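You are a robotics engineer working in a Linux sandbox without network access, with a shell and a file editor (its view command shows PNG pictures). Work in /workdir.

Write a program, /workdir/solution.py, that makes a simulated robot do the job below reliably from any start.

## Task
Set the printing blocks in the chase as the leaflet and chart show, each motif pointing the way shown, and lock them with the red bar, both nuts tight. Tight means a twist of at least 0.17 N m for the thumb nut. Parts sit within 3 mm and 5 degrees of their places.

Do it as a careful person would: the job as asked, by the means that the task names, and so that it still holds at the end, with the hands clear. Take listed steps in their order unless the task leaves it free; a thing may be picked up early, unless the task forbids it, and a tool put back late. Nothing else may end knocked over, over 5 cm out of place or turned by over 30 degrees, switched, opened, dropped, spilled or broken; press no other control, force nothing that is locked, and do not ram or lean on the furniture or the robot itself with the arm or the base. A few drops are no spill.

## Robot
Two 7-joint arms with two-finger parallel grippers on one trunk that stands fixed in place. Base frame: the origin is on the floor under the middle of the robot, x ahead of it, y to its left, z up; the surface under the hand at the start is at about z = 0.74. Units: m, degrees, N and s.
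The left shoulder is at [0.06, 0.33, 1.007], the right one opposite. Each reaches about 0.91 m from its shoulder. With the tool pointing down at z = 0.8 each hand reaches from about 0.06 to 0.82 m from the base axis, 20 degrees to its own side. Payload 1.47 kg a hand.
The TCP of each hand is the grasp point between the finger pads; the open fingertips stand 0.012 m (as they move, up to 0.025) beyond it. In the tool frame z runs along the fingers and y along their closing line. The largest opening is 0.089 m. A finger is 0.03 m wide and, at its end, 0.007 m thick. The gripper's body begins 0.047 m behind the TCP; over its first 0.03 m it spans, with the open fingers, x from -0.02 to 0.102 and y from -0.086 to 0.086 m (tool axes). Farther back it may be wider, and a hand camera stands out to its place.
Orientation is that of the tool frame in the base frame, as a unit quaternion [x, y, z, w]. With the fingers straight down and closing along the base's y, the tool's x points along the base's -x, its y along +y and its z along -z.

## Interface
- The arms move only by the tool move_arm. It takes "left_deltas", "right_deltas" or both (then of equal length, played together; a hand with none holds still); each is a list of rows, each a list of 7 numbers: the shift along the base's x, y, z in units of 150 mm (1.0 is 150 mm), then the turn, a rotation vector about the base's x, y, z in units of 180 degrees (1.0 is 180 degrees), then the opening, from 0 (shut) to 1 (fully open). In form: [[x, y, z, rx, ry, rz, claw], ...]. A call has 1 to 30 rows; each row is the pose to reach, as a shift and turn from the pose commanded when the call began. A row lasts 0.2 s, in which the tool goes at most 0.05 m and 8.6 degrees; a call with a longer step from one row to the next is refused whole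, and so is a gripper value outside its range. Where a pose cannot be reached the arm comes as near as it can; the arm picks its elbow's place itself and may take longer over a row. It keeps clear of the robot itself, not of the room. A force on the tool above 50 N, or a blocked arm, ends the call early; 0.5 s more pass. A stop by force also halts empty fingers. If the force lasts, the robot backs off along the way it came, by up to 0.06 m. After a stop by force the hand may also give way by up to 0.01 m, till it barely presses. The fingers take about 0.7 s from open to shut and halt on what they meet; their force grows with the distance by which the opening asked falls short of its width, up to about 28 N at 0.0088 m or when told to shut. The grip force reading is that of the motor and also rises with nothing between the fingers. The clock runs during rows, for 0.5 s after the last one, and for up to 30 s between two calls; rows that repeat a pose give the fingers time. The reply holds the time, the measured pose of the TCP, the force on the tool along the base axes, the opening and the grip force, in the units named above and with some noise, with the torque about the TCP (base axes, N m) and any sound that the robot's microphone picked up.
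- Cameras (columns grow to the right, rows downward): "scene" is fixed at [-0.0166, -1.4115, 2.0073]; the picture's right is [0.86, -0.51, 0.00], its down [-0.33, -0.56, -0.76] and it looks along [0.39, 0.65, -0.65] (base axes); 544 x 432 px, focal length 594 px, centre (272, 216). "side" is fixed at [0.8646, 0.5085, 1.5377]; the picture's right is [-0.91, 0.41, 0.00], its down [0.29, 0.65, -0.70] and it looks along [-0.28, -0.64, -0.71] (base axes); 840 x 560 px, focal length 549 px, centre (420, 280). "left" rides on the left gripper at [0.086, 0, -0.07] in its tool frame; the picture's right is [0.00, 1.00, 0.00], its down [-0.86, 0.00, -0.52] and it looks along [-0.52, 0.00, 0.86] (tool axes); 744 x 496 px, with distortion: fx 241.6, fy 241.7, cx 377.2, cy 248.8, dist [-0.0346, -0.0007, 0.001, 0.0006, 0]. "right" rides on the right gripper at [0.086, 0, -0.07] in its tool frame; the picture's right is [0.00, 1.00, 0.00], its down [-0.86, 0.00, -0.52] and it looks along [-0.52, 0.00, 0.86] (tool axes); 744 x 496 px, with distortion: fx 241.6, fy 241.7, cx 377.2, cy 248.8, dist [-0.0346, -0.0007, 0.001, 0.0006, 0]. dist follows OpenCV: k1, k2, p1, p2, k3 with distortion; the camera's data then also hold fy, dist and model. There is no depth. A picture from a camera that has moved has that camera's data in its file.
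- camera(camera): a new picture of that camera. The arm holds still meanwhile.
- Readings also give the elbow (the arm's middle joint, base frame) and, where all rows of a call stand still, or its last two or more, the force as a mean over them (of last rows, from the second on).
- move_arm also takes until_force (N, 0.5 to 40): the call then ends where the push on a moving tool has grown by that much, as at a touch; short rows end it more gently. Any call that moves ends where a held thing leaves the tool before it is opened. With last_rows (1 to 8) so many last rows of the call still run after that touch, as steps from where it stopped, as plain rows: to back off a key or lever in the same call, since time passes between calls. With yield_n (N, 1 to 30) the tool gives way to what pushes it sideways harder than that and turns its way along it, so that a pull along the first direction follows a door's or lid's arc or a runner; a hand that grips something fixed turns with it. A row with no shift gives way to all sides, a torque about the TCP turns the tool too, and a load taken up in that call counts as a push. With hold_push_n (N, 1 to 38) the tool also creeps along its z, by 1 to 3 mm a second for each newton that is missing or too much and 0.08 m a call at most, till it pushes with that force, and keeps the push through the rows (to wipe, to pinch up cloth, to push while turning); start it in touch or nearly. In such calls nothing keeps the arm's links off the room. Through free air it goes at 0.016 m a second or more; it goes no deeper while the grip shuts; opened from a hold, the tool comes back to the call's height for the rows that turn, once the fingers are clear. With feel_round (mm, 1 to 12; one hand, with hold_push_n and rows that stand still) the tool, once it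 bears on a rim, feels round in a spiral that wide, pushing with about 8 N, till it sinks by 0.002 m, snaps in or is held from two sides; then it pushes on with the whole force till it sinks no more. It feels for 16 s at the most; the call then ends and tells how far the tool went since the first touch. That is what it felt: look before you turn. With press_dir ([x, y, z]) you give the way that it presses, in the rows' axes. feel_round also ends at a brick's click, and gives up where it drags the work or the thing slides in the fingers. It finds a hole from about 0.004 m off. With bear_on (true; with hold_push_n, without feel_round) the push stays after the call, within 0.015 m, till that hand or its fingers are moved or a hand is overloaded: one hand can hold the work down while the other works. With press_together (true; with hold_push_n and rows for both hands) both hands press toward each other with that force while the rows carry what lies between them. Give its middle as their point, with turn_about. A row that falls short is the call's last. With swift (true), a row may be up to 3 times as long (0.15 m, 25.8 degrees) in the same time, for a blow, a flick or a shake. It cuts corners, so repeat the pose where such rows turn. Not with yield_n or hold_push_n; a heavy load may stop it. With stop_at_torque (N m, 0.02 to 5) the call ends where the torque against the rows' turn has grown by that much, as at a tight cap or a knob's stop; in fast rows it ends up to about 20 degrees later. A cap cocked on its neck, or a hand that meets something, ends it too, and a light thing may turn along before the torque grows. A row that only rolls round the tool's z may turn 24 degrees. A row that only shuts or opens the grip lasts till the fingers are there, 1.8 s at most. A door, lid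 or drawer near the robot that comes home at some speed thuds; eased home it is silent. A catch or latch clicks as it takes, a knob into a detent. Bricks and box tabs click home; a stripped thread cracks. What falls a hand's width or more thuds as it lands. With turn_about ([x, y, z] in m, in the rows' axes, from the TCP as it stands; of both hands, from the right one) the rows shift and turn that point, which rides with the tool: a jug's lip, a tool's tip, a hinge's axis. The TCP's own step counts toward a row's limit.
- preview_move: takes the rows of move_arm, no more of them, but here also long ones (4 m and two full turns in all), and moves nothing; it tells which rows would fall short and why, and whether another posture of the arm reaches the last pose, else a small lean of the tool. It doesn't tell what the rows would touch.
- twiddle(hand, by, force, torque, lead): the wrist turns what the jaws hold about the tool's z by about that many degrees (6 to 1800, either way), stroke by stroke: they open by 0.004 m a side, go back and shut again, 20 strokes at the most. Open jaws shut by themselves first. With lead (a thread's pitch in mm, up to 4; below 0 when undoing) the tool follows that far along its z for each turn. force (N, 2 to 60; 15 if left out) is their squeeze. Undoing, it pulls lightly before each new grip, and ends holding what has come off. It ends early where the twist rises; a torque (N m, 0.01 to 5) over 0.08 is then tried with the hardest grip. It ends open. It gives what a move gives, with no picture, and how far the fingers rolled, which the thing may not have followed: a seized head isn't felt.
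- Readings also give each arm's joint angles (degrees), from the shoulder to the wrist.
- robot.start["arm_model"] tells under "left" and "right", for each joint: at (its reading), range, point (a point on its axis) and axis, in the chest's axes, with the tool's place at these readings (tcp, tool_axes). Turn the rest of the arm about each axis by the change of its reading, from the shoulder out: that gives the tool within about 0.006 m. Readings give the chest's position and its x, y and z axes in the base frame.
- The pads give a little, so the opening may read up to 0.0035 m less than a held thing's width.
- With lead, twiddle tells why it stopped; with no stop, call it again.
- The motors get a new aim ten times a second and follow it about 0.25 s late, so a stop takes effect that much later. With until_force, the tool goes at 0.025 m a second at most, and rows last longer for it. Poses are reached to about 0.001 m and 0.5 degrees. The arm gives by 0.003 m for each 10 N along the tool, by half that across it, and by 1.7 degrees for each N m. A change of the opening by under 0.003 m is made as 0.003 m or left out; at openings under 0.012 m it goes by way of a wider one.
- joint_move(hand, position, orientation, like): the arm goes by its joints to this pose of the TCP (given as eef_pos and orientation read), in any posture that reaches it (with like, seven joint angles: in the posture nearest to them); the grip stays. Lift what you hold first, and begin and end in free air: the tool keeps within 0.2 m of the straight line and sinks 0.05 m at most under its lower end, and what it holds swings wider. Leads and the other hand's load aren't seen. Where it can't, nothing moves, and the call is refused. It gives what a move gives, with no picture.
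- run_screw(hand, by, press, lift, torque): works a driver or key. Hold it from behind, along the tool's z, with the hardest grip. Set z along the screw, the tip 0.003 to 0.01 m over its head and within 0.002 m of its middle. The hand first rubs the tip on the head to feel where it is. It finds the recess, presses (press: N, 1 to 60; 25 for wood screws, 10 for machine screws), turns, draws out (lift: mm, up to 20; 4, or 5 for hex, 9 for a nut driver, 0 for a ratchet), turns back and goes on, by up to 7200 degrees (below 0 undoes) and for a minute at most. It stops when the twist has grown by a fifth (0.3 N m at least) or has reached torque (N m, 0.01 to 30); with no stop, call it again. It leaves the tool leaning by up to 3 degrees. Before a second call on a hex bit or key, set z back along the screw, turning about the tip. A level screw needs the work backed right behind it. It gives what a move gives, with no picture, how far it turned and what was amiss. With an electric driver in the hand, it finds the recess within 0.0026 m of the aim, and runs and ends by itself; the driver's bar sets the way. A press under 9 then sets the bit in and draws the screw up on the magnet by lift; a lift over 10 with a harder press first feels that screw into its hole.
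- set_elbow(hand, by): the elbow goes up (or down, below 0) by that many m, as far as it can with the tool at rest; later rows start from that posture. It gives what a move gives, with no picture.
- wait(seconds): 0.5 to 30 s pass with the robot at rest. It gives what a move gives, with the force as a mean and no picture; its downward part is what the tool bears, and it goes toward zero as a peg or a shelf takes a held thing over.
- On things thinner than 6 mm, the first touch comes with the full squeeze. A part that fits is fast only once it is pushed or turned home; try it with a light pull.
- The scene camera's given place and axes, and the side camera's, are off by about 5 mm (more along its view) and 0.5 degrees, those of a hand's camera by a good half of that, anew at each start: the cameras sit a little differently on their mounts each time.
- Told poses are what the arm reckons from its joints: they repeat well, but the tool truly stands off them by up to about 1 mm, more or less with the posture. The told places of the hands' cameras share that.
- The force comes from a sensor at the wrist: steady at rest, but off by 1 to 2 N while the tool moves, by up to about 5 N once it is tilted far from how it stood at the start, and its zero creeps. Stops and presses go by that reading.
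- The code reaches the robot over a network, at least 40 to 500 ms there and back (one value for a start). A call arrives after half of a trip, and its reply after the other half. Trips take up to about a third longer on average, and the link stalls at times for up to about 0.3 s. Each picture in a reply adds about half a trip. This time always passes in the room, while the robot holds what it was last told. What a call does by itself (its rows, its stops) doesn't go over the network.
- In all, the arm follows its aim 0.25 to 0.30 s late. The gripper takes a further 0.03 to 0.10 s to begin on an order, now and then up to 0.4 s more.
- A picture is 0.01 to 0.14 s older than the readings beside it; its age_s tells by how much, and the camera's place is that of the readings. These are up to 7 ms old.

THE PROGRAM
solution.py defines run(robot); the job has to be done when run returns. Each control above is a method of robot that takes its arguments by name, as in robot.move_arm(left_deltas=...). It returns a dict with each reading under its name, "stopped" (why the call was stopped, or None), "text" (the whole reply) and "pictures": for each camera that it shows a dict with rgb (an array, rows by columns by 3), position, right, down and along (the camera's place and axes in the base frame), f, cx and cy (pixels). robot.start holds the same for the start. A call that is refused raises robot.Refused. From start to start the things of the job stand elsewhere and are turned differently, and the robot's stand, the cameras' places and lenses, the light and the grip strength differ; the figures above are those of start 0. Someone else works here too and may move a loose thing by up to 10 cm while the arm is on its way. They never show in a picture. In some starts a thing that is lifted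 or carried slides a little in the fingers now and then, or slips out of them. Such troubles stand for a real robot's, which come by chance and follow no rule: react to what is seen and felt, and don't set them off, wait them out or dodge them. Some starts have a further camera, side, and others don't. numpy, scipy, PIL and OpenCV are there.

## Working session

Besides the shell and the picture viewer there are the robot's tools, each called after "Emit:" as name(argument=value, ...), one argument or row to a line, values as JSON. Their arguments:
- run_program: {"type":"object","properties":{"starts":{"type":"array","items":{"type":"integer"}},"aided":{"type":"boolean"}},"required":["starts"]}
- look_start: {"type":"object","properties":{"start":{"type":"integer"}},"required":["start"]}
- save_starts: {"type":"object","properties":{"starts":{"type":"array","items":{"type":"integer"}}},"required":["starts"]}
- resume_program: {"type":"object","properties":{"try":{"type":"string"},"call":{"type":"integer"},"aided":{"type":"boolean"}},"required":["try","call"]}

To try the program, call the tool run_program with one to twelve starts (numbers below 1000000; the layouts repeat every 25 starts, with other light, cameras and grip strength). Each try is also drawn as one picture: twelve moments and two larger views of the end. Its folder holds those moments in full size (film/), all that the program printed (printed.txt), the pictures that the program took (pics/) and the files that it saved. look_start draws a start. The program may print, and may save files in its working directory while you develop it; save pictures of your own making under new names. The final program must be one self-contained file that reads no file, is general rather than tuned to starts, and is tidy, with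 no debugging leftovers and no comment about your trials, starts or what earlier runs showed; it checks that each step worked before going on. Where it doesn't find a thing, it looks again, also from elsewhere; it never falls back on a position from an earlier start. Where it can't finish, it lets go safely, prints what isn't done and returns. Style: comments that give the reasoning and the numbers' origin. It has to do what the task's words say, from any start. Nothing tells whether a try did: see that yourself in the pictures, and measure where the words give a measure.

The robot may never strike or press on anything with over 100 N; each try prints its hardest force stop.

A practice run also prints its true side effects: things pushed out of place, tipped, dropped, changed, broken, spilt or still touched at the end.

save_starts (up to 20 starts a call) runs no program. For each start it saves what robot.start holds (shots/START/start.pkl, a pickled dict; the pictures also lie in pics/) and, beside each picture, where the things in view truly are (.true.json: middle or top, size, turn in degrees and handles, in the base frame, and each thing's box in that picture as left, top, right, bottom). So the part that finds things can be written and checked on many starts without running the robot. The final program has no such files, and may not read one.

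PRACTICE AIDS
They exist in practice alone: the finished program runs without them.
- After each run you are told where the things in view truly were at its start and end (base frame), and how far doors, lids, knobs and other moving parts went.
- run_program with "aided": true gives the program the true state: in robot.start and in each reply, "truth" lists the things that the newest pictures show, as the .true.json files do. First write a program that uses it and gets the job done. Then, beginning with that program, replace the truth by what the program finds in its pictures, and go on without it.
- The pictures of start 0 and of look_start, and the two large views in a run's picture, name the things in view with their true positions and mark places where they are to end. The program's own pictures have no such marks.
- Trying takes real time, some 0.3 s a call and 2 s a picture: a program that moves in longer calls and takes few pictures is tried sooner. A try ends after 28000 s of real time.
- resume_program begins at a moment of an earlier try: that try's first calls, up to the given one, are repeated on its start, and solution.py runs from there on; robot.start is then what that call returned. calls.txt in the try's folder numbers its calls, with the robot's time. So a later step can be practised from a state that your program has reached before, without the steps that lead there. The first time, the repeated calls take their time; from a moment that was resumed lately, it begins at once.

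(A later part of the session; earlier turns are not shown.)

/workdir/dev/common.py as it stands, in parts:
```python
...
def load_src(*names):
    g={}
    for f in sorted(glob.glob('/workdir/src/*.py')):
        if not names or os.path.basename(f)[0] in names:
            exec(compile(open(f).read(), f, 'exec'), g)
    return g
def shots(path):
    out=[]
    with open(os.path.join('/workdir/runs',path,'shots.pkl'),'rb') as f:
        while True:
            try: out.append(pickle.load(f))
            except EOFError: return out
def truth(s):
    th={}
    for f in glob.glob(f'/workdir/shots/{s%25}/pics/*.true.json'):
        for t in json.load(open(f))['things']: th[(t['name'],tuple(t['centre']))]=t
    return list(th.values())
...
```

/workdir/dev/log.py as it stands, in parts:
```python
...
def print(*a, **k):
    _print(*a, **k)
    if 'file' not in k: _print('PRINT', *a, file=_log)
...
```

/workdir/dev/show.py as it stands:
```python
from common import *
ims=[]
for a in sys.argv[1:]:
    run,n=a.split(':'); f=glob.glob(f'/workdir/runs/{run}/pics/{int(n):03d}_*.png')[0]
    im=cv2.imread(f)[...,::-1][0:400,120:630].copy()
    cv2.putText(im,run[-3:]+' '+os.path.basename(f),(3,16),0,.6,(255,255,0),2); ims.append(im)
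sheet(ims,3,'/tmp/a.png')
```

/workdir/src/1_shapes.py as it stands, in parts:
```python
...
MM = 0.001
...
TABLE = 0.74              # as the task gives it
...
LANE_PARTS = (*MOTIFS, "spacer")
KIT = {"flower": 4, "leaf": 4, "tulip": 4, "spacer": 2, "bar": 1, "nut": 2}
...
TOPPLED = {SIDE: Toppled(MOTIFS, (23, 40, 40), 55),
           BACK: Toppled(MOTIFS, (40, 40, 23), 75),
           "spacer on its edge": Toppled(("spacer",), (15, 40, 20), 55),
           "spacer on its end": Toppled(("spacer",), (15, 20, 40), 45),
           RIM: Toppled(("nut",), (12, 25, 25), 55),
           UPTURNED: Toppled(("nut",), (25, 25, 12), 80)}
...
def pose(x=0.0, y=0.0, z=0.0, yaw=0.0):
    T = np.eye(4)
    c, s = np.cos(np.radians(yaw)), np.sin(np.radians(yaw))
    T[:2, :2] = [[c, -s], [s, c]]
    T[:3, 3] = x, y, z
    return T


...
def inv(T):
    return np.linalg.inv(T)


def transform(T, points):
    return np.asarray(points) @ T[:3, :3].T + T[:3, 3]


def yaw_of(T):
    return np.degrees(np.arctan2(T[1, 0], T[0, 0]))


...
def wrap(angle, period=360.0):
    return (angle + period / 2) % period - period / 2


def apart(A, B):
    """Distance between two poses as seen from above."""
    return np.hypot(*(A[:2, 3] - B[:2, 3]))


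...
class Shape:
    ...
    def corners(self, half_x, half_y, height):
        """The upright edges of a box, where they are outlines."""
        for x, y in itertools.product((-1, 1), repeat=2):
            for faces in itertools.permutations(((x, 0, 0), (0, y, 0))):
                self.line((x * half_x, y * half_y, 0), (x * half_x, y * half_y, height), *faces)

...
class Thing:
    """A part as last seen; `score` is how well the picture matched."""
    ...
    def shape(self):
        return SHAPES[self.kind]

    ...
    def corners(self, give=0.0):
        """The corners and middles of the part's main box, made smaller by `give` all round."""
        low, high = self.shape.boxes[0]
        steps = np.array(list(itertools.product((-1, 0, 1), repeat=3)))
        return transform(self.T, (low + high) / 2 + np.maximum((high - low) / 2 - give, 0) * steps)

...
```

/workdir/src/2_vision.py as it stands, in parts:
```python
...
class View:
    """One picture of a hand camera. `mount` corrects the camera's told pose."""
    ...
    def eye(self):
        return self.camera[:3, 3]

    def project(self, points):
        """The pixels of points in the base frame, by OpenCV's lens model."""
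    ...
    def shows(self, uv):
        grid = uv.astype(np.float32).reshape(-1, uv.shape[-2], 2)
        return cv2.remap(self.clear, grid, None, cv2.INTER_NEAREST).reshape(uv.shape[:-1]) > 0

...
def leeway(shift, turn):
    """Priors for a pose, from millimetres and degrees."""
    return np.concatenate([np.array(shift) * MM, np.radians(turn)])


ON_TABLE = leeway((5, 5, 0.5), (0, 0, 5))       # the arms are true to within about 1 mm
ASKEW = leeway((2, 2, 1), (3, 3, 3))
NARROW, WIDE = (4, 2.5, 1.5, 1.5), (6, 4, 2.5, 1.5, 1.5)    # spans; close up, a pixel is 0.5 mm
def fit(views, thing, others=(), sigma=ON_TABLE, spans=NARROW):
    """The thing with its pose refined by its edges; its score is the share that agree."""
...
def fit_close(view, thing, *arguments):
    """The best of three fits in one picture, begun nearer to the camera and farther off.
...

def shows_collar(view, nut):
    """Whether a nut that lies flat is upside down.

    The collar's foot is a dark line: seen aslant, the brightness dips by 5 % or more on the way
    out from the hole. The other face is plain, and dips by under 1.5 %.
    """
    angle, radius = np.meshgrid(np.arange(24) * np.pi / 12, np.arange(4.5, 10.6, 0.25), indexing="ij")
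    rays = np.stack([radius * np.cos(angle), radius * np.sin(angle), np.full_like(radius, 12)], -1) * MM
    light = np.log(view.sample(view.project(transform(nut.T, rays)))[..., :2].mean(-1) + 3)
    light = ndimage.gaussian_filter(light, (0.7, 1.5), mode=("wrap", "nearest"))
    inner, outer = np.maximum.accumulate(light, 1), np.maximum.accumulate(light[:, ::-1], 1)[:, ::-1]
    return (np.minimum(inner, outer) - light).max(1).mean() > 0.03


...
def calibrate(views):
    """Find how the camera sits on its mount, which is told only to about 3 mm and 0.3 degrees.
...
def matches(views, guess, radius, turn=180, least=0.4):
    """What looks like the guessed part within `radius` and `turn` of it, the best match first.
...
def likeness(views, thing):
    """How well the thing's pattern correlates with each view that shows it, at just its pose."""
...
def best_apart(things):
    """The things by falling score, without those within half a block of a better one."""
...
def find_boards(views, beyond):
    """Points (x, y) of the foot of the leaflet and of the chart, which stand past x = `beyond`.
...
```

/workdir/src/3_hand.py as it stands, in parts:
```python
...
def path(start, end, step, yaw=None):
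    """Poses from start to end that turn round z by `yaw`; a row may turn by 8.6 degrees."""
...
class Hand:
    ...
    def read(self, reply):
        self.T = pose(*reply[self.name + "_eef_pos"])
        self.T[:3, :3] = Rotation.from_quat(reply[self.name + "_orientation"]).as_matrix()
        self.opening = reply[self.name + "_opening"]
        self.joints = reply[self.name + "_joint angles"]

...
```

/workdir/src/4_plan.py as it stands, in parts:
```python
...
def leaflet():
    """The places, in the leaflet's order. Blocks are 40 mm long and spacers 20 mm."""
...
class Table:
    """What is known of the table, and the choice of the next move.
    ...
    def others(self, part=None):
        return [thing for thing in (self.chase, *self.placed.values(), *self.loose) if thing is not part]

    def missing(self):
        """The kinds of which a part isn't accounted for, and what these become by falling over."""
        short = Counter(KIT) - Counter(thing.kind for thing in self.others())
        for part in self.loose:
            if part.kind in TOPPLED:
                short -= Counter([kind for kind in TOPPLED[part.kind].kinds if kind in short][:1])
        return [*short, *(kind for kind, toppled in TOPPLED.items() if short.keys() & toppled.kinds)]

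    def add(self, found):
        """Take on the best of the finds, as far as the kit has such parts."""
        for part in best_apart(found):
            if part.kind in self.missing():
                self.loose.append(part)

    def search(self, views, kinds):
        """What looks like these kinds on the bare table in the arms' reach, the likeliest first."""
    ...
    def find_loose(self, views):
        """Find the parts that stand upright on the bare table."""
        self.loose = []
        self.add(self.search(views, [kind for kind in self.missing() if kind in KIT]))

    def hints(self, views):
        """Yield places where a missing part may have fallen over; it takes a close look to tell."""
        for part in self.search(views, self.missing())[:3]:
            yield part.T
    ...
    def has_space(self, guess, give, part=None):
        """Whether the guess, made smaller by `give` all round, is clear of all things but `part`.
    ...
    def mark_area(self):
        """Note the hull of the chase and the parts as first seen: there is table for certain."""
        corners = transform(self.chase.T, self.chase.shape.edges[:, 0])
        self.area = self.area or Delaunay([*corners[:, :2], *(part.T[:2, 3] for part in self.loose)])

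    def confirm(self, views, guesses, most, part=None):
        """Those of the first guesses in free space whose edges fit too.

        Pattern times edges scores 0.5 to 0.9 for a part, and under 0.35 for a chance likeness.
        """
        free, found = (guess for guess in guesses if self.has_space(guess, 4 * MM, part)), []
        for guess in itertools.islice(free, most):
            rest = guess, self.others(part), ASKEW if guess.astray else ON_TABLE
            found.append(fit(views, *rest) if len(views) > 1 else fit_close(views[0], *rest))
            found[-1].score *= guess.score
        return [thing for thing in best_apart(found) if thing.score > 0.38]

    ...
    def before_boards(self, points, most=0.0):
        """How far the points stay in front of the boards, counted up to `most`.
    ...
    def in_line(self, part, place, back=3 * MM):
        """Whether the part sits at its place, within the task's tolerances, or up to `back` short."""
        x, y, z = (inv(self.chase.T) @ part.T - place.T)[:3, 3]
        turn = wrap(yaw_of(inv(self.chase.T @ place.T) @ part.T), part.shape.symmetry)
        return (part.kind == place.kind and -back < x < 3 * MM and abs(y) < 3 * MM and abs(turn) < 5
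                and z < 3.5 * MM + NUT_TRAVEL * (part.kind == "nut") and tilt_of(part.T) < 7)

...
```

View /tmp/a.png

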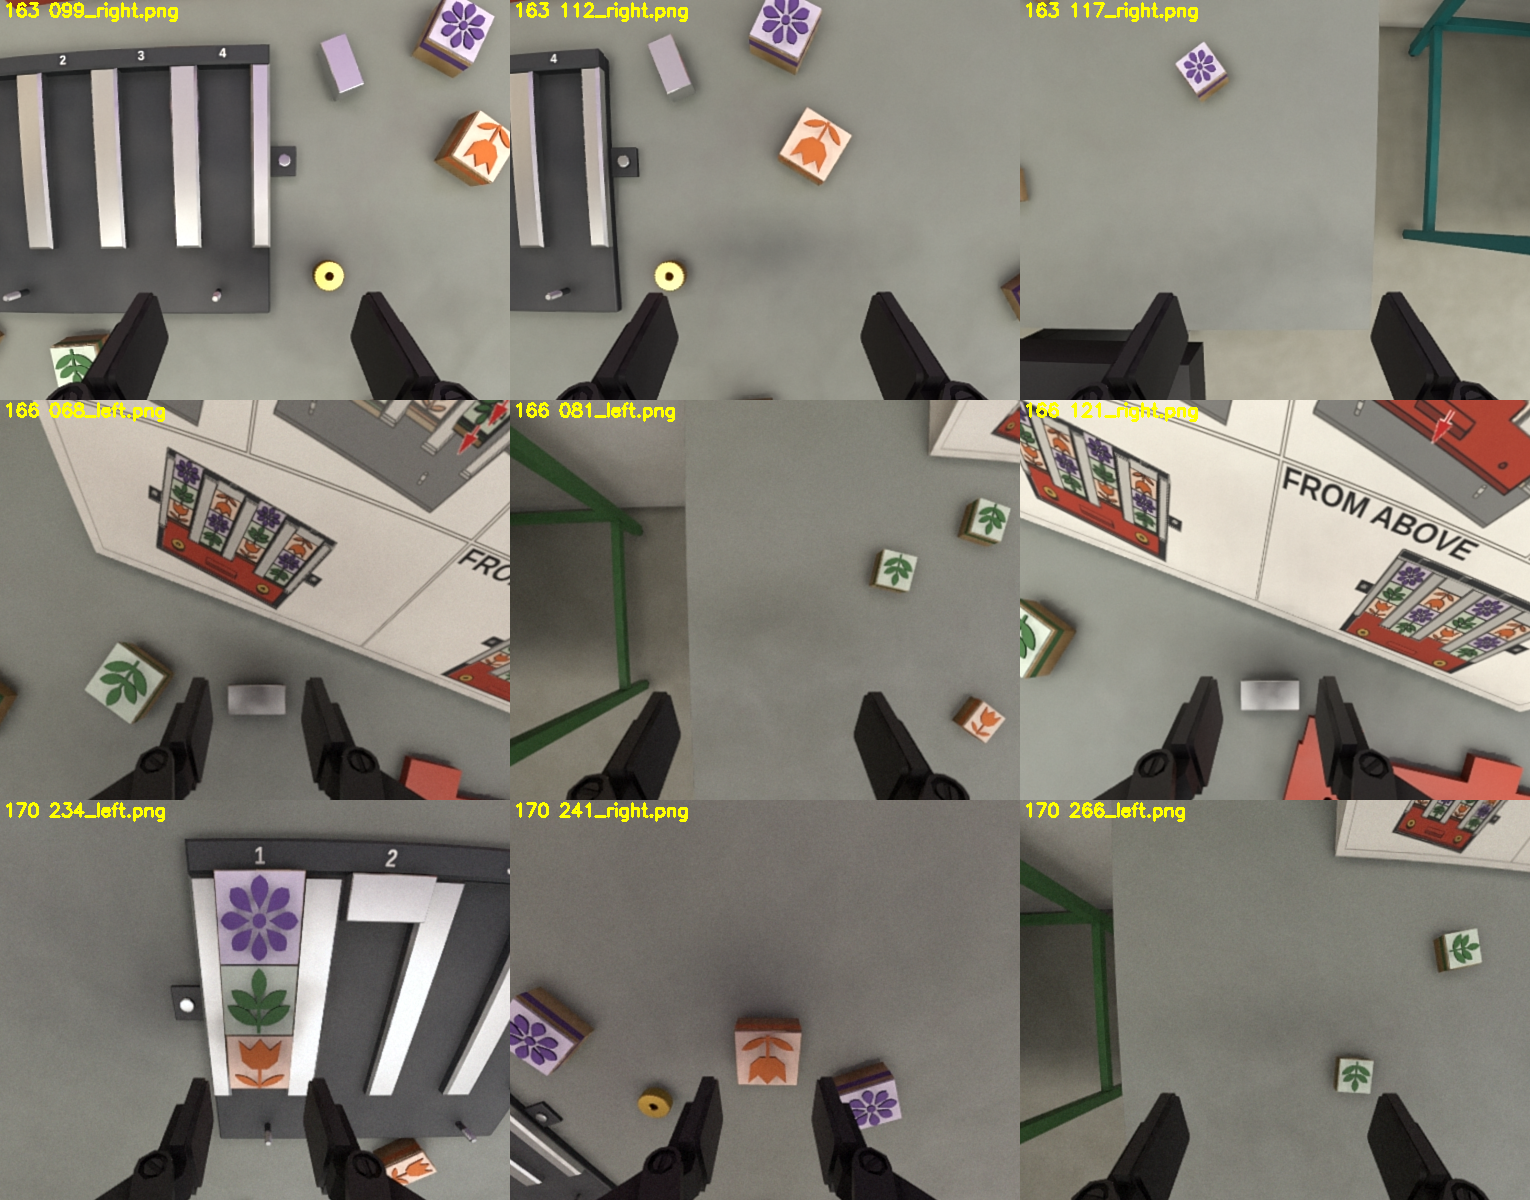

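```bash
cd /workdir/dev && cat > replay.py <<'E'
from common import *
G=load_src(); globals().update({k:v for k,v in G.items() if k[0]!='_'})
CAM=np.eye(4); a=np.array([-0.516,0,0.8566]); a/=np.linalg.norm(a); r=np.array([0,1.,0]); CAM[:3]=np.transpose([r,np.cross(a,r),a,[0.086,0,-0.07]])
class Run:
    def __init__(s,run):
        s.files={int(os.path.basename(f).split('_')[0]):f for f in glob.glob(f'/workdir/runs/{run}/pics/*.png') if '/000_' not in f}
        s.mount={}; s.colour={}
        for h in ('left','right'):
            ns=[n for n in sorted(s.files) if h in s.files[n]][:4]
            V=[s.view(ns[0])]; s.colour[h]=V[0].table_colour; V+=[s.view(n) for n in ns[1:]]
            s.mount[h],sc=calibrate(V)
        s.first=[s.view(n) for n in sorted(s.files)[:8]]
        g=matches(s.first, Thing("chase", pose(0.65, 0, TABLE)), 0.4, turn=30)[0]
        s.table=Table([],fit(s.first,g,(),leeway((5,5,0),(0,0,3)),WIDE),find_boards(s.first,g.T[0,3]+.05))
    def view(s,n,opening=0.0888):
        f=s.files[n]; h='left' if 'left' in f else 'right'
        p=json.load(open(f[:-4]+'.json')); p['rgb']=cv2.imread(f)[...,::-1]
        T=np.eye(4); T[:3]=np.transpose([p[k] for k in ('right','down','along','position')])
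        v=View(p,T@inv(CAM),opening,s.mount.get(h,np.eye(4)),s.colour.get(h)); v.number=n; v.h=h
        return v
    def views(s,a,b): return [s.view(n) for n in sorted(s.files) if a<=n<=b]
def P(t): return '%s(%.1f %.1f y%.0f) %.2f'%(t.kind,t.T[0,3]*1e3,t.T[1,3]*1e3,yaw_of(t.T),t.score)
def near(R,V,kind,x,y,r=.12,n=2):
    gs=matches(V,Thing(kind,pose(x,y,TABLE)),r,least=.3)[:n]
    return ' ; '.join(P(f)+' pat %.2f space %s boards %.0f'%(g.score,R.table.has_space(g,4*MM),R.table.before_boards(g.corners(4*MM),.1)*1e3) for g in gs for f in [fit(V,g) if len(V)>1 else fit_close(V[0],g)])
E
cat > t46.py <<'E'
from replay import *
R=Run('031_start163')
for name,V in (('first',R.first),('second',R.views(48,76)),('second both',R.views(48,76)+R.views(117,156)),('third',R.views(214,243))):
    print(name,len(V),near(R,V,'spacer',.818,.12,.03,1))
R=Run('031_start166')
print('166 first',near(R,R.first,'spacer',.81,.055,.1,1))
print('166 close',near(R,[R.view(68,.048)],'spacer',.81,.055,.1,1))
print('166 after',near(R,R.views(78,104),'spacer',.81,.055,.1,1))
print('166 close2',near(R,[R.view(121,.048)],'spacer',.81,.055,.1,1))
R=Run('031_start170')
print('170 first',near(R,R.first,'tulip',.629,-.45,.12,1))
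print('170 close',near(R,[R.view(241,.048)],'tulip',.629,-.45,.12,1))
print('170 after',near(R,R.views(248,273),'tulip',.629,-.45,.12,1))
E
python t46.py; sed -n '58,72p' ../runs/031_start166/calls.txt | tr '\n' ';'
```

```text
first 8 spacer(819.6 120.2 y85) 0.63 pat 0.80 space True boards 45
second 8 spacer(819.8 120.2 y85) 0.66 pat 0.80 space True boards 45
second both 20 spacer(819.7 120.3 y85) 0.60 pat 0.78 space True boards 45
third 9 spacer(820.2 120.1 y85) 0.61 pat 0.78 space True boards 45
166 first spacer(810.1 55.2 y21) 0.64 pat 0.71 space True boards 49
166 close spacer(811.3 55.3 y21) 0.91 pat 0.79 space True boards 46
166 after spacer(814.6 -35.3 y21) 0.60 pat 0.75 space True boards 43
166 close2 spacer(815.7 -34.0 y21) 0.74 pat 0.81 space True boards 42
170 first tulip(628.4 -448.5 y160) 0.68 pat 0.93 space True boards 100
170 close tulip(629.0 -448.8 y159) 0.86 pat 0.90 space True boards 100
170 after tulip(635.4 -391.8 y159) 0.63 pat 0.92 space True boards 100
58 114.8 s move_arm;59 117.3 s move_arm;60 120.8 s joint_move;61 122.0 s move_arm;62 122.1 s camera;63 125.4 s joint_move;64 126.5 s move_arm;65 126.6 s camera;66 128.9 s joint_move;67 130.0 s move_arm;68 130.1 s camera;69 132.1 s joint_move;70 133.2 s move_arm;71 133.3 s camera;72 135.8 s joint_move;
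```

```bash
cd /workdir/dev && cat > t47.py <<'E'
from replay import *
R=Run('031_start163'); T=R.table
for name,V in (('first',R.first),('second',R.views(48,76)),('second both',R.views(48,76)+R.views(117,156)),('third',R.views(221,247))):
    T.placed={}
    T.find_loose(V); print(name,len(V),[v.number for v in V],'missing',T.missing())
    print('   ',[P(t) for t in T.loose if t.kind in ('spacer','nut') or t.score<.5])
    T.loose=[]; print('   ',near(R,V,'spacer',.715,-.176,.05,2))
E
python t47.py; python show.py 031_start163:38 031_start163:177 031_start163:190 031_start163:195 031_start163:199 031_start163:204 031_start163:214 031_start163:261 031_start163:266
```

```text
first 8 [6, 10, 13, 17, 23, 27, 31, 34] missing []
    ['nut(536.8 -175.9 y-1) 0.72', 'spacer(716.5 -174.7 y86) 0.70', 'nut(635.0 325.1 y-0) 0.61', 'tulip(352.4 -102.5 y10) 0.49', 'spacer(819.5 120.2 y85) 0.46']
    spacer(716.5 -174.7 y86) 0.87 pat 0.81 space True boards 100 ; spacer(664.7 -136.7 y90) 0.39 pat 0.34 space True boards 100
second 8 [48, 52, 56, 59, 65, 69, 72, 76] missing []
    ['nut(537.0 -175.7 y-1) 0.70', 'nut(634.9 324.9 y-1) 0.62', 'spacer(701.2 -182.2 y-68) 0.55', 'spacer(819.8 120.2 y85) 0.51', 'tulip(352.6 -102.4 y10) 0.46']
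    spacer(701.2 -182.2 y-68) 0.72 pat 0.77 space True boards 100 ; spacer(708.3 -200.3 y-68) 0.28 pat 0.33 space True boards 100
second both 20 [48, 52, 56, 59, 65, 69, 72, 76, 117, 120, 124, 127, 130, 134, 139, 143, 146, 149, 153, 156] missing []
    ['nut(537.0 -175.8 y-2) 0.69', 'nut(635.1 325.2 y-3) 0.66', 'spacer(701.4 -182.1 y-69) 0.53', 'spacer(819.8 120.3 y85) 0.46']
    spacer(701.4 -182.1 y-69) 0.70 pat 0.77 space True boards 100 ; spacer(664.7 -136.3 y90) 0.29 pat 0.35 space True boards 100
third 8 [221, 225, 228, 233, 236, 240, 243, 247] missing ['spacer', 'spacer on its edge', 'spacer on its end']
    ['nut(537.1 -175.8 y-1) 0.64', 'nut(634.9 325.1 y-1) 0.59', 'flower(705.8 228.8 y5) 0.48', 'spacer(820.2 120.1 y85) 0.46']
    spacer(664.8 -136.3 y90) 0.31 pat 0.34 space True boards 100 ; spacer(695.0 -136.3 y89) 0.25 pat 0.30 space True boards 100
```

View /tmp/a.png

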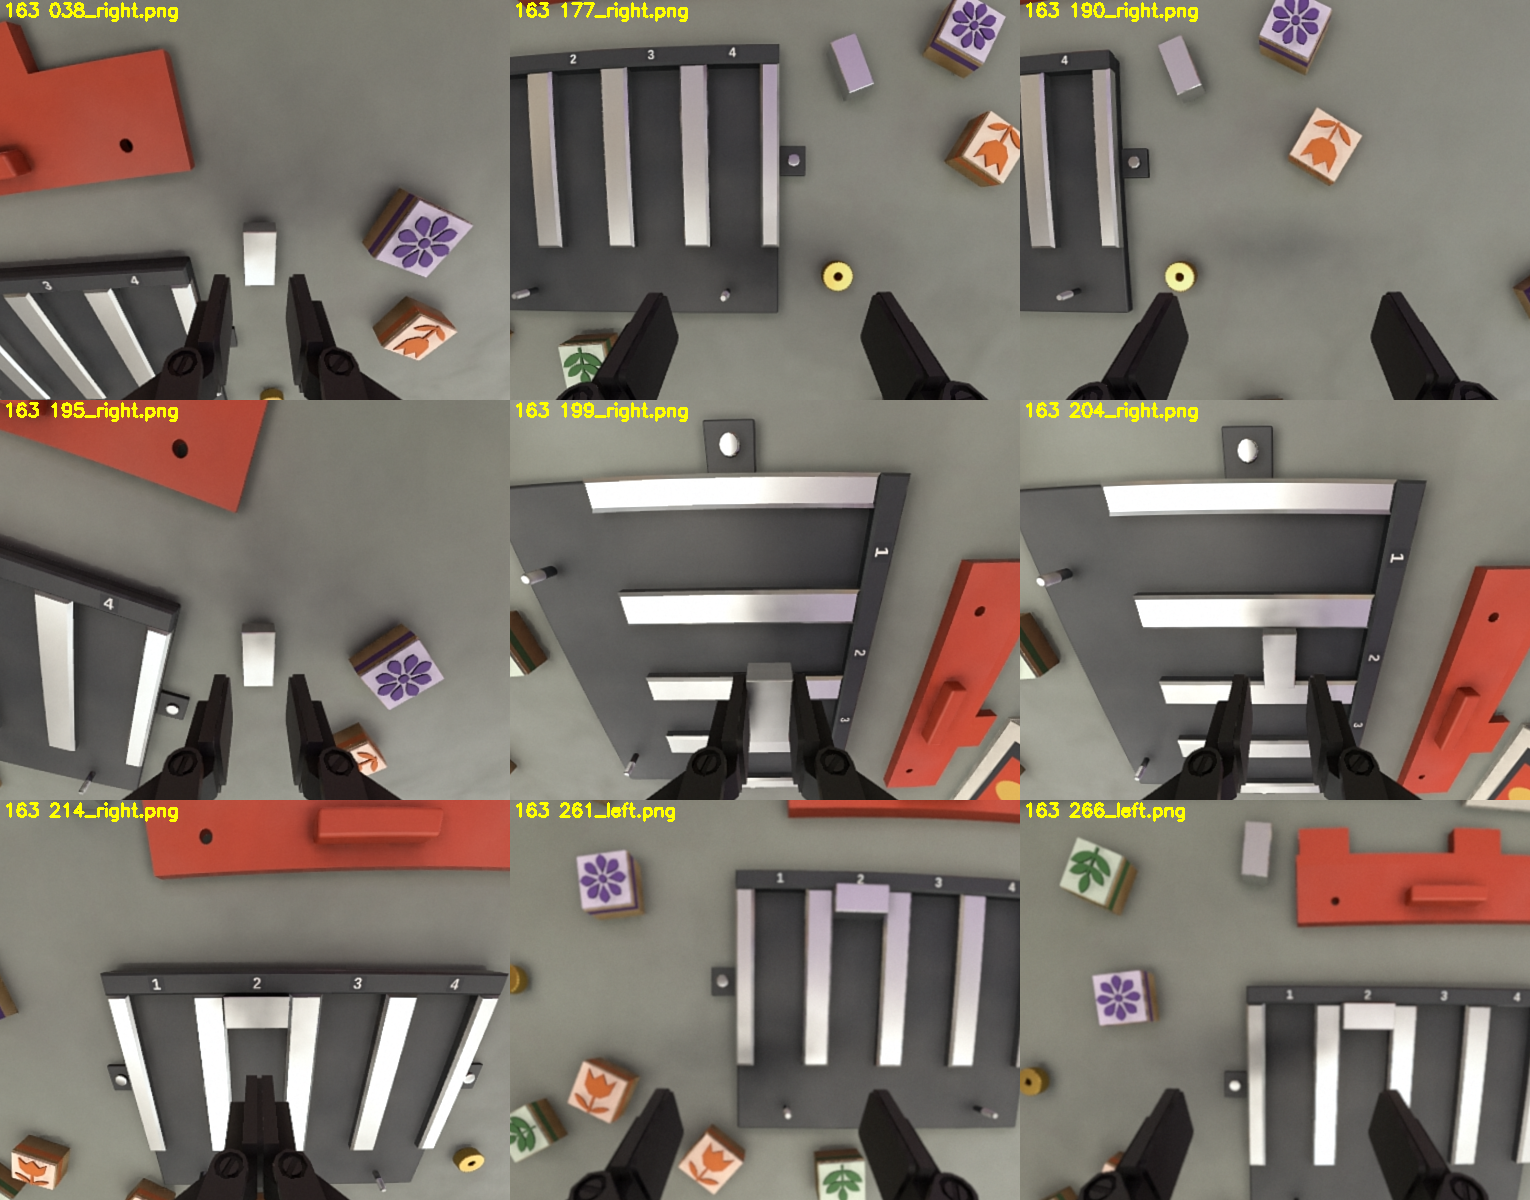

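Emit:
save_starts(
  starts=[163],
)

```text
shots/163: start.pkl, pics/000_scene.true.json, pics/000_right.true.json, pics/000_left.true.json, pics/000_side.true.json
```

```bash
cd /workdir/dev && cat > t48.py <<'E'
import replay
from replay import *
S=pickle.load(open('/workdir/shots/163/start.pkl','rb'))
cams={}
for h in ('left','right'):
    p=S['pictures'][h]; C=np.eye(4); C[:3]=np.transpose([p[k] for k in ('right','down','along','position')])
    T=pose(*S[h+'_eef_pos']); T[:3,:3]=Rotation.from_quat(S[h+'_orientation']).as_matrix()
    cams[h]=inv(T)@C; print(np.round(cams[h],4)[:3])
old=Run.view
def view(s,n,opening=0.0888):
    replay.CAM=cams['left' if 'left' in s.files[n] else 'right']; return old(s,n,opening)
Run.view=view
R=Run('031_start163'); T=R.table
if __name__=='__main__':
  for name,V in (('first',R.first),('second',R.views(48,76)),('second both',R.views(48,76)+R.views(117,156)),('third',R.views(221,247))):
    T.find_loose(V); print(name,len(V),'missing',T.missing())
    print('   ',[P(t) for t in T.loose if t.kind in ('spacer','nut') or t.score<.5])
    T.loose=[]; print('   ',near(R,V,'spacer',.818,.12,.03,1))
    gs=[g for g in matches(V,Thing('spacer',pose(0.55,-0.05,TABLE)),0.72,least=0.5) if T.has_space(g,4*MM)]
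    print('   ',[P(g)+'*%.2f'%fit(V,g,T.others()).score for g in gs[:10]])
E
python t48.py
```

```text
[[ 1.200e-03 -8.555e-01 -5.179e-01  8.630e-02]
 [ 1.000e+00  1.200e-03  2.000e-04 -4.000e-04]
 [ 4.000e-04 -5.179e-01  8.555e-01 -6.940e-02]]
[[ 8.000e-04 -8.557e-01 -5.174e-01  8.730e-02]
 [ 1.000e+00  1.100e-03 -2.000e-04 -4.000e-04]
 [ 7.000e-04 -5.174e-01  8.557e-01 -7.100e-02]]
first 8 missing []
    ['nut(536.3 -176.5 y-0) 0.71', 'nut(634.7 324.2 y-0) 0.64', 'spacer(715.7 -175.9 y85) 0.53', 'spacer(820.8 119.1 y85) 0.47']
    spacer(820.8 119.0 y85) 0.64 pat 0.75 space True boards 41
    ['spacer(819.3 119.2 y85) 0.76*0.63', 'spacer(715.2 -175.9 y85) 0.72*0.73', 'spacer(824.1 -701.7 y25) 0.56*0.31', 'spacer(366.5 -736.6 y-10) 0.55*0.63', 'spacer(235.0 -269.0 y0) 0.51*0.20', 'spacer(773.5 -702.5 y0) 0.50*0.29']
second 8 missing []
    ['nut(536.4 -176.3 y-1) 0.71', 'nut(634.7 324.3 y-1) 0.64', 'spacer(700.7 -183.0 y-69) 0.49', 'spacer(820.9 119.0 y85) 0.43']
    spacer(820.9 119.0 y85) 0.56 pat 0.74 space True boards 41
    ['spacer(819.3 119.2 y85) 0.76*0.56', 'spacer(700.2 -182.1 y-70) 0.74*0.66', 'spacer(366.8 -735.1 y-10) 0.56*0.62', 'spacer(824.1 -701.7 y25) 0.51*0.36', 'spacer(233.5 -177.5 y0) 0.51*0.14', 'spacer(516.8 -703.2 y-25) 0.50*0.20']
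second both 20 missing ['spacer', 'spacer on its edge', 'spacer on its end']
    ['nut(634.8 324.6 y-4) 0.69', 'nut(536.4 -176.4 y-3) 0.68', 'bar(785.5 -27.5 y1) 0.49', 'spacer(700.9 -182.8 y-69) 0.43']
    spacer(820.7 119.2 y85) 0.48 pat 0.72 space True boards 41
    ['spacer(819.3 119.2 y85) 0.76*0.48', 'spacer(700.2 -182.1 y-70) 0.73*0.60', 'spacer(750.3 -778.8 y40) 0.57*0.20', 'spacer(972.2 -447.1 y65) 0.57*0.51', 'spacer(104.5 -477.5 y-90) 0.56*0.34', 'spacer(464.0 -784.5 y-25) 0.55*0.13', 'spacer(706.0 -701.0 y-90) 0.55*0.21', 'spacer(134.5 -477.5 y90) 0.55*0.27', 'spacer(127.0 479.5 y90) 0.54*0.23', 'spacer(694.0 -761.0 y-90) 0.53*0.20']
third 8 missing ['spacer', 'spacer on its edge', 'spacer on its end']
    ['nut(536.9 -176.5 y-0) 0.72', 'nut(634.5 324.4 y-2) 0.62', 'spacer(820.9 118.9 y85) 0.44']
    spacer(820.8 118.9 y85) 0.59 pat 0.75 space True boards 41
    ['spacer(819.3 119.2 y85) 0.75*0.59', 'spacer(518.3 -702.0 y-30) 0.56*0.42', 'spacer(825.7 -701.4 y30) 0.53*0.42', 'spacer(773.5 -701.0 y0) 0.51*0.29', 'spacer(556.2 713.7 y20) 0.50*0.32']
```

```bash
cd /workdir/dev && cat > t49.py <<'E'
from common import *
G=load_src(); globals().update({k:v for k,v in G.items() if k[0]!='_'})
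def first_views(run,n=8):
    S=shots(run); files=sorted((f for f in glob.glob(f'/workdir/runs/{run}/pics/*.png') if '/000_' not in f),key=lambda f:int(os.path.basename(f).split('_')[0]))
    out=[]
    for x,f in list(zip(S,files))[:n]:
        x['pic']['rgb']=cv2.imread(f)[...,::-1]
        m=[y['mount'] for y in S if y['h']==x['h']][-1]
        out.append(View(x['pic'],x['tool'],x['opening'],m,x['table']))
    return out
if __name__=='__main__':
  for run in sys.argv[1:]:
    V=first_views(run)
    g=matches(V, Thing("chase", pose(0.65, 0, TABLE)), 0.4, turn=30)[0]
    T=Table([],fit(V,g,(),leeway((5,5,0),(0,0,3)),WIDE),find_boards(V,g.T[0,3]+.05))
    T.find_loose(V); T.mark_area()
    low=sorted(T.loose,key=lambda t:t.score)[:2]
    line=run[4:]+' %s low '%T.missing()+' '.join('%s %.2f'%(t.kind,t.score) for t in low)+' | false '
    found=[]
    for kind in (*KIT,*TOPPLED):
        gs=[x for x in matches(V,Thing(kind,pose(.55,-.05,TABLE)),0.72,least=0.5) if T.has_space(x,4*MM)][:8]
        for x in gs:
            r=fit(V,x,T.others(),ASKEW if x.astray else ON_TABLE); r.score*=x.score; found.append(r)
    for r in best_apart(found):
        if r.score>0.27: line+=' %s@%.2f:%.2f'%(r.kind[:2]+r.kind[-3:],min(apart(r.T,o.T) for o in T.others()),r.score)
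    print(line[:230],flush=True)
E
R=$(cd ../runs; ls -d 027_* 028_* 029_*); export OMP_NUM_THREADS=1; (python t49.py $(echo $R | cut -d' ' -f1-12) > /tmp/o1 & python t49.py $(echo $R | cut -d' ' -f13-) > /tmp/o2; wait); cat /tmp/o1 /tmp/o2
```

```text
start14 [] low spacer 0.45 spacer 0.50 | false  spcer@0.49:0.34 spcer@0.48:0.30 nurim@0.05:0.27
start21 [] low spacer 0.50 tulip 0.57 | false  nurim@0.38:0.28
start3 [] low spacer 0.39 flower 0.51 | false  spcer@0.34:0.31
start8 [] low spacer 0.43 flower 0.48 | false  spcer@0.41:0.33 spdge@0.06:0.31 spdge@0.34:0.29
start100 [] low tulip 0.55 spacer 0.59 | false 
start102 [] low flower 0.48 nut 0.49 | false  spcer@0.47:0.31 spdge@0.23:0.30
start105 [] low spacer 0.54 spacer 0.70 | false  spcer@0.33:0.36 spdge@0.30:0.29
start106 [] low spacer 0.56 nut 0.63 | false  spcer@0.11:0.30
start108 [] low spacer 0.47 spacer 0.48 | false  spcer@0.41:0.31 spdge@0.35:0.29 nurim@0.30:0.29
start111 [] low spacer 0.57 tulip 0.63 | false  spdge@0.35:0.41 spdge@0.22:0.30 spdge@0.34:0.27
start113 [] low spacer 0.54 tulip 0.57 | false  spcer@0.30:0.36 spdge@0.34:0.30 spdge@0.38:0.30
start117 [] low flower 0.67 spacer 0.68 | false  spcer@0.43:0.36 spdge@0.24:0.33 nurim@0.40:0.28
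start120 [] low tulip 0.45 spacer 0.51 | false  spdge@0.31:0.32 spdge@0.28:0.31 spdge@0.33:0.29 spdge@0.29:0.27 spcer@0.35:0.27
start123 [] low tulip 0.48 leaf 0.57 | false  spdge@0.34:0.36 nurim@0.35:0.30 spdge@0.37:0.29
start126 [] low spacer 0.46 tulip 0.58 | false  spdge@0.30:0.36 spdge@0.26:0.30
start128 [] low nut 0.52 tulip 0.67 | false  spcer@0.35:0.40 spdge@0.36:0.31 spdge@0.37:0.31 spcer@0.08:0.28
start129 [] low tulip 0.55 spacer 0.56 | false 
start132 [] low spacer 0.67 spacer 0.69 | false  spdge@0.03:0.50
start134 [] low spacer 0.47 spacer 0.53 | false  spdge@0.34:0.36
start136 [] low tulip 0.55 spacer 0.55 | false  spdge@0.22:0.29
start139 [] low spacer 0.53 tulip 0.60 | false  spcer@0.48:0.36
start141 [] low spacer 0.55 spacer 0.58 | false  nurim@0.33:0.29
start144 [] low nut 0.50 spacer 0.58 | false 
start147 [] low spacer 0.62 spacer 0.64 | false  spdge@0.35:0.28
```

```bash
cd /workdir/dev && cat > t50.py <<'E'
from t49 import *
def nearest(V,x,n):
    c=transform(x.T,[(0,0,x.shape.top)])
    W=[v for v in V if v.shows(v.project(c))[0]]
    return sorted(W,key=lambda v:np.linalg.norm(v.eye-c[0]))[:n] or V
def scores(V,x,T,part=None):
    rest=(x,T.others(part),ASKEW if x.astray else ON_TABLE)
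    return [x.score]+[fit(W,*rest).score for W in (V,nearest(V,x,4),nearest(V,x,3),nearest(V,x,2),nearest(V,x,1))]
rows=[]
for run in sys.argv[2:]:
    V=first_views(run)
    g=matches(V, Thing("chase", pose(0.65, 0, TABLE)), 0.4, turn=30)[0]
    T=Table([],fit(V,g,(),leeway((5,5,0),(0,0,3)),WIDE),find_boards(V,g.T[0,3]+.05))
    T.find_loose(V); true=T.loose
    for kind in (*KIT,*TOPPLED):
        T.loose=[]
        gs=[x for x in matches(V,Thing(kind,pose(.55,-.05,TABLE)),0.72,least=0.5) if T.has_space(x,4*MM)]
        for x in gs:
            if any(t.kind==kind and apart(t.T,x.T)<5*MM for t in true): rows.append((run,kind,1,apart(x.T,T.middle),x.T[:2,3],scores(V,x,T)))
        T.loose=true
        for x in [x for x in gs if T.has_space(x,4*MM)][:8]: rows.append((run,kind,0,apart(x.T,T.middle),x.T[:2,3],scores(V,x,T)))
pickle.dump(rows,open(sys.argv[1],'wb'))
E
R=$(cd ../runs; ls -d 027_* 028_* 029_*); export OMP_NUM_THREADS=1; (python t50.py /tmp/r1.pkl $(echo $R | cut -d' ' -f1-12) & python t50.py /tmp/r2.pkl $(echo $R | cut -d' ' -f13-); wait)
cat > t51.py <<'E'
import pickle,numpy as np
rows=pickle.load(open('/tmp/r1.pkl','rb'))+pickle.load(open('/tmp/r2.pkl','rb'))
t=[r for r in rows if r[2]]; f=[r for r in rows if not r[2]]
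print(len(t),len(f),'true dist max',np.round(sorted(r[3] for r in t)[-3:],2))
for k,name in enumerate(('all','n4','n3','n2','n1'),1):
    s=lambda r:r[5][0]*r[5][k]
    print(name,'true low',np.round(sorted(map(s,t))[:6],2),'false high',np.round(sorted(map(s,f))[::-1][:6],2),'false<0.62',np.round(sorted(s(r) for r in f if r[3]<.62)[::-1][:6],2))
for r in sorted(f,key=lambda r:-r[5][0]*r[5][1])[:28]: print(r[0][9:],r[1],'d%.2f'%r[3],np.round(r[4],2),np.round(r[5],2))
print('true pattern low',np.round(sorted(r[5][0] for r in t)[:8],2))
E
python t51.py
```

```text
408 1307 true dist max [0.89 0.92 1.02]
all true low [0.39 0.43 0.45 0.45 0.46 0.47] false high [0.5  0.41 0.4  0.36 0.36 0.36] false<0.62 [0.5  0.36 0.36 0.31 0.31 0.3 ]
n4 true low [0.42 0.43 0.44 0.45 0.45 0.46] false high [0.54 0.42 0.4  0.38 0.37 0.36] false<0.62 [0.54 0.36 0.36 0.33 0.32 0.32]
n3 true low [0.45 0.45 0.45 0.45 0.47 0.48] false high [0.54 0.42 0.4  0.38 0.37 0.37] false<0.62 [0.54 0.36 0.36 0.33 0.32 0.32]
n2 true low [0.51 0.51 0.52 0.52 0.55 0.56] false high [0.54 0.43 0.42 0.4  0.38 0.37] false<0.62 [0.54 0.36 0.36 0.36 0.32 0.32]
n1 true low [0.5  0.52 0.53 0.57 0.59 0.62] false high [0.54 0.52 0.51 0.49 0.46 0.43] false<0.62 [0.54 0.41 0.37 0.36 0.36 0.36]
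132 spacer on its edge d0.41 [ 0.68 -0.6 ] [0.63 0.79 0.86 0.86 0.86 0.86]
111 spacer on its edge d0.71 [0.73 0.61] [0.59 0.69 0.72 0.72 0.72 0.72]
128 spacer d0.78 [ 0.37 -0.74] [0.6  0.67 0.67 0.67 0.67 0.67]
126 spacer on its edge d0.54 [ 0.12 -0.33] [0.57 0.64 0.64 0.64 0.64 0.64]
117 spacer d0.78 [ 0.37 -0.74] [0.56 0.65 0.65 0.65 0.65 0.65]
139 spacer d0.77 [ 0.37 -0.73] [0.56 0.65 0.65 0.65 0.65 0.65]
105 spacer d0.79 [ 0.37 -0.75] [0.54 0.66 0.66 0.66 0.66 0.66]
113 spacer d0.78 [ 0.37 -0.74] [0.55 0.65 0.65 0.65 0.65 0.65]
134 spacer on its edge d0.72 [0.74 0.61] [0.53 0.68 0.72 0.72 0.72 0.72]
123 spacer on its edge d0.55 [ 0.12 -0.34] [0.55 0.65 0.65 0.65 0.65 0.65]
14 spacer d0.79 [ 0.36 -0.75] [0.53 0.65 0.65 0.65 0.65 0.65]
8 spacer d0.77 [ 0.37 -0.73] [0.56 0.59 0.59 0.59 0.59 0.59]
117 spacer on its edge d0.72 [ 0.79 -0.7 ] [0.67 0.49 0.49 0.49 0.49 0.49]
120 spacer on its edge d0.71 [0.68 0.6 ] [0.58 0.55 0.52 0.52 0.52 0.52]
102 spacer d0.83 [ 0.37 -0.69] [0.55 0.57 0.57 0.57 0.57 0.57]
128 spacer on its edge d0.73 [ 0.79 -0.71] [0.59 0.53 0.53 0.53 0.53 0.53]
3 spacer d0.77 [ 0.37 -0.73] [0.55 0.57 0.57 0.57 0.57 0.57]
128 spacer on its edge d0.60 [0.12 0.34] [0.54 0.58 0.58 0.58 0.58 0.58]
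8 spacer on its edge d0.12 [ 0.72 -0.06] [0.55 0.56 0.6  0.6  0.66 0.68]
120 spacer on its edge d0.70 [0.61 0.6 ] [0.55 0.55 0.53 0.53 0.53 0.59]
108 spacer d0.78 [ 0.37 -0.74] [0.54 0.57 0.57 0.57 0.57 0.57]
14 spacer d0.77 [ 0.37 -0.73] [0.54 0.56 0.56 0.56 0.56 0.56]
113 spacer on its edge d0.72 [ 0.79 -0.7 ] [0.63 0.48 0.48 0.48 0.48 0.48]
106 spacer d0.72 [ 0.73 -0.05] [0.66 0.46 0.47 0.39 0.52 0.57]
111 spacer on its edge d0.55 [ 0.12 -0.34] [0.54 0.56 0.56 0.56 0.56 0.56]
123 nut on its rim d0.57 [ 0.11 -0.36] [0.71 0.42 0.42 0.42 0.42 0.42]
126 spacer on its edge d0.71 [0.69 0.6 ] [0.51 0.58 0.45 0.45 0.45 0.45]
113 spacer on its edge d0.60 [0.12 0.35] [0.54 0.54 0.54 0.54 0.54 0.54]
true pattern low [0.64 0.65 0.69 0.69 0.69 0.69 0.69 0.7 ]
```

```bash
cd /workdir && python - <<'E'
p='src/2_vision.py'; s=open(p).read()
old='''def shows_collar(view, nut):'''
new='''def nearest_views(views, thing):
    """The two nearest views that show the thing; over more, the cameras' errors blur the fit."""
    top = transform(thing.T, [(0, 0, thing.shape.top)])
    showing = [view for view in views if view.shows(view.project(top))[0]] or views
    return sorted(showing, key=lambda view: np.linalg.norm(view.eye - top))[:2]


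def shows_collar(view, nut):'''
s=s.replace(old,new); open(p,'w').write(s)
p='src/4_plan.py'; s=open(p).read()
old='''            rest = guess, self.others(part), ASKEW if guess.astray else ON_TABLE
            found.append(fit(views, *rest) if len(views) > 1 else fit_close(views[0], *rest))
'''
new='''            near = nearest_views(views, guess)
            rest = guess, self.others(part), ASKEW if guess.astray else ON_TABLE
            found.append(fit(near, *rest) if len(views) > 1 else fit_close(near[0], *rest))
'''
assert old in s
s=s.replace(old,new); open(p,'w').write(s)
E
cd dev && cat > t52.py <<'E'
from t49 import *
new=G['nearest_views']; rows=[]
for run in sys.argv[2:]:
    V=first_views(run); s=int(run.split('start')[1])
    for g in matches(V, Thing("chase", pose(0.65, 0, TABLE)), 0.4, turn=30)[:3]:
        ch=fit(V,g,(),leeway((5,5,0),(0,0,3)),WIDE)
        if ch.score>.3: break
    T=Table([],ch,find_boards(V,ch.T[0,3]+.05)); tr=truth(s)
    for name,f in (('all',lambda v,t:v),('n2',new)):
        G['nearest_views']=f; T.placed={}
        T.find_loose(V)
        if T.missing(): print(run,name,T.missing())
        for t in T.loose:
            if t.kind=='bar': continue
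            c=min(tr,key=lambda x:np.hypot(*(np.array(x['centre'][:2])-t.T[:2,3]))); e=np.hypot(*(np.array(c['centre'][:2])-t.T[:2,3]))
            if t.kind in c['name'] and e<.02: rows.append((name,'survey',e*1e3,0 if t.kind=='nut' else abs(wrap(yaw_of(t.T)-c['yaw'],90)),t.score))
            elif t.kind!='nut': print(run,name,'odd',t.kind,t.T[:2,3])
    # the last lane check: four views of one hand with the fingers wide open, just before the bar
    log=open(f'/workdir/runs/{run}/log.txt').read()
    import re
    k=log.rfind('  proofread'); 
    ns=[int(x) for x in re.findall(r'\[shot (\d+)',log[k:])[:4]]
    if 'look_round' not in log[k:k+60]:
        ks=[m.start() for m in re.finditer(r'  proofread *\n +look_round',log)]
        if not ks: continue
        k=ks[-1]; ns=[int(x) for x in re.findall(r'\[shot (\d+)',log[k:])[:4]]
    S=shots(run); files=sorted((f for f in glob.glob(f'/workdir/runs/{run}/pics/*.png') if '/000_' not in f),key=lambda f:int(os.path.basename(f).split('_')[0]))
    W=[]
    for n in ns:
        x=S[n]; x['pic']['rgb']=cv2.imread(files[n])[...,::-1]; W.append(View(x['pic'],x['tool'],x['opening'],x['mount'],x['table']))
    T.loose=[]; T.placed={p.name:Thing(p.kind,ch.T@p.T) for p in leaflet() if p.kind in LANE_PARTS}
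    last={p.T[1,3]:p for p in leaflet() if p.name in T.placed}
    for name,f in (('all',lambda v,t:v),('n2',new)):
        G['nearest_views']=f
        for p in last.values():
            part=T.placed[p.name]
            for seen in T.confirm(W,matches(W,part,30*MM,5),1,part):
                rows.append((name,'lane',(inv(ch.T)@seen.T-p.T)[0,3]*1e3,float(T.in_line(seen,p,30*MM)),seen.score))
pickle.dump(rows,open(sys.argv[1],'wb'))
E
R=$(cd ../runs; ls -d 027_* 028_* 029_*); export OMP_NUM_THREADS=1; (python t52.py /tmp/r1.pkl $(echo $R | cut -d' ' -f1-12) & python t52.py /tmp/r2.pkl $(echo $R | cut -d' ' -f13-); wait)
python - <<'E'
import pickle,numpy as np
rows=pickle.load(open('/tmp/r1.pkl','rb'))+pickle.load(open('/tmp/r2.pkl','rb'))
for w in ('survey','lane'):
  for n in ('all','n2'):
    a=np.array([r[2:] for r in rows if r[:2]==(n,w)])
    print(w,n,len(a),'pos',np.round(np.percentile(a[:,0],[0,5,50,95,100]),1),'yaw/inline',np.round(np.percentile(a[:,1],[0,50,95,100]),1),'score',np.round(np.percentile(a[:,2],[0,2,50]),2))
E
```

```text
survey all 360 pos [0.1 0.3 1.2 2.4 3.6] yaw/inline [0.  0.2 0.8 2.2] score [0.39 0.48 0.7 ]
survey n2 360 pos [0.1 0.3 1.1 2.4 3.9] yaw/inline [0.  0.2 0.7 2. ] score [0.51 0.57 0.82]
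lane all 76 pos [-1.7 -1.4 -0.8 -0.   0.7] yaw/inline [1. 1. 1. 1.] score [0.58 0.6  0.74]
lane n2 76 pos [-1.6 -1.3 -0.8  0.8  1.3] yaw/inline [1. 1. 1. 1.] score [0.52 0.7  0.88]
```

```bash
cd /workdir && python - <<'E'
p='src/4_plan.py'; s=open(p).read()
old='''        """Find the parts that stand upright on the bare table."""
        self.loose = []
        self.add(self.search(views, [kind for kind in self.missing() if kind in KIT]))

    def hints(self, views):
        """Yield places where a missing part may have fallen over; it takes a close look to tell."""
'''
new='''        """Find the parts that stand upright on the bare table; a doubtful one is left as a hint."""
        self.loose = []
        found = self.search(views, [kind for kind in self.missing() if kind in KIT])
        self.add(part for part in found if part.score > 0.45)

    def hints(self, views):
        """Yield places where a missing part may lie, perhaps fallen over; a close look has to tell."""
'''
assert old in s; s=s.replace(old,new)
old='''Pattern times edges scores 0.5 to 0.9 for a part, and under 0.35 for a chance likeness.'''
new='''Pattern times edges scores 0.5 to 0.9 for a part, and seldom 0.4 for a chance likeness.'''
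assert old in s; s=s.replace(old,new)
open(p,'w').write(s)
E
cd dev && python - <<'E'
from t48 import *
for name,V in (('first',R.first),('second',R.views(48,76)),('second both',R.views(48,76)+R.views(117,156)),('third',R.views(221,247))):
    T.find_loose(V); print(name,len(V),'missing',T.missing(),[P(t) for t in T.loose if t.kind=='spacer' or t.score<.55])
E
cat > t53.py <<'E'
from replay import *
import re
for run in sys.argv[1:]:
    R=Run(run); T=R.table
    for g in matches(R.first, Thing("chase", pose(0.65, 0, TABLE)), 0.4, turn=30)[:3]:
        ch=fit(R.first,g,(),leeway((5,5,0),(0,0,3)),WIDE)
        if ch.score>.3: break
    T=Table([],ch,find_boards(R.first,ch.T[0,3]+.05)); T.find_loose(R.first)
    print(run[-3:],T.missing(),'%s %.2f'%min(((t.kind,t.score) for t in T.loose),key=lambda x:x[1]),end=' | ',flush=True)
E
R=$(cd ../runs; ls -d 03[012]_*); export OMP_NUM_THREADS=1; (python t53.py $(echo $R | cut -d' ' -f1-12) >/tmp/o1 & python t53.py $(echo $R | cut -d' ' -f13-) >/tmp/o2; wait); cat /tmp/o1 /tmp/o2
```

```text
[[ 1.200e-03 -8.555e-01 -5.179e-01  8.630e-02]
 [ 1.000e+00  1.200e-03  2.000e-04 -4.000e-04]
 [ 4.000e-04 -5.179e-01  8.555e-01 -6.940e-02]]
[[ 8.000e-04 -8.557e-01 -5.174e-01  8.730e-02]
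 [ 1.000e+00  1.100e-03 -2.000e-04 -4.000e-04]
 [ 7.000e-04 -5.174e-01  8.557e-01 -7.100e-02]]
first 8 missing [] ['spacer(715.8 -175.2 y86) 0.63', 'bar(785.3 -27.4 y1) 0.54', 'spacer(818.0 119.1 y85) 0.53']
second 8 missing ['spacer', 'spacer on its edge', 'spacer on its end'] ['spacer(700.5 -182.7 y-68) 0.61', 'bar(785.3 -27.3 y1) 0.55']
second both 20 missing [] ['spacer(700.7 -182.5 y-68) 0.63', 'spacer(820.7 119.9 y85) 0.61', 'bar(785.3 -27.3 y1) 0.54']
third 8 missing ['spacer', 'spacer on its edge', 'spacer on its end'] ['spacer(818.0 119.2 y85) 0.46']
150 [] spacer 0.57 | 151 [] spacer 0.57 | 152 [] bar 0.59 | 153 [] spacer 0.55 | 154 [] spacer 0.54 | 155 [] spacer 0.57 | 156 [] bar 0.51 | 157 [] spacer 0.63 | 158 [] spacer 0.54 | 159 [] spacer 0.69 | 160 [] bar 0.56 | 161 [] spacer 0.47 | 162 [] spacer 0.69 | 163 [] spacer 0.53 | 164 ['spacer', 'spacer on its edge', 'spacer on its end'] flower 0.65 | 165 [] flower 0.60 | 166 ['spacer', 'spacer on its edge', 'spacer on its end'] nut 0.58 | 167 [] spacer 0.53 | 168 [] spacer 0.67 | 169 [] tulip 0.65 | 170 [] bar 0.61 | 171 [] spacer 0.61 | 172 [] spacer 0.53 | 173 [] spacer 0.47 | 174 [] flower 0.62 | 
```

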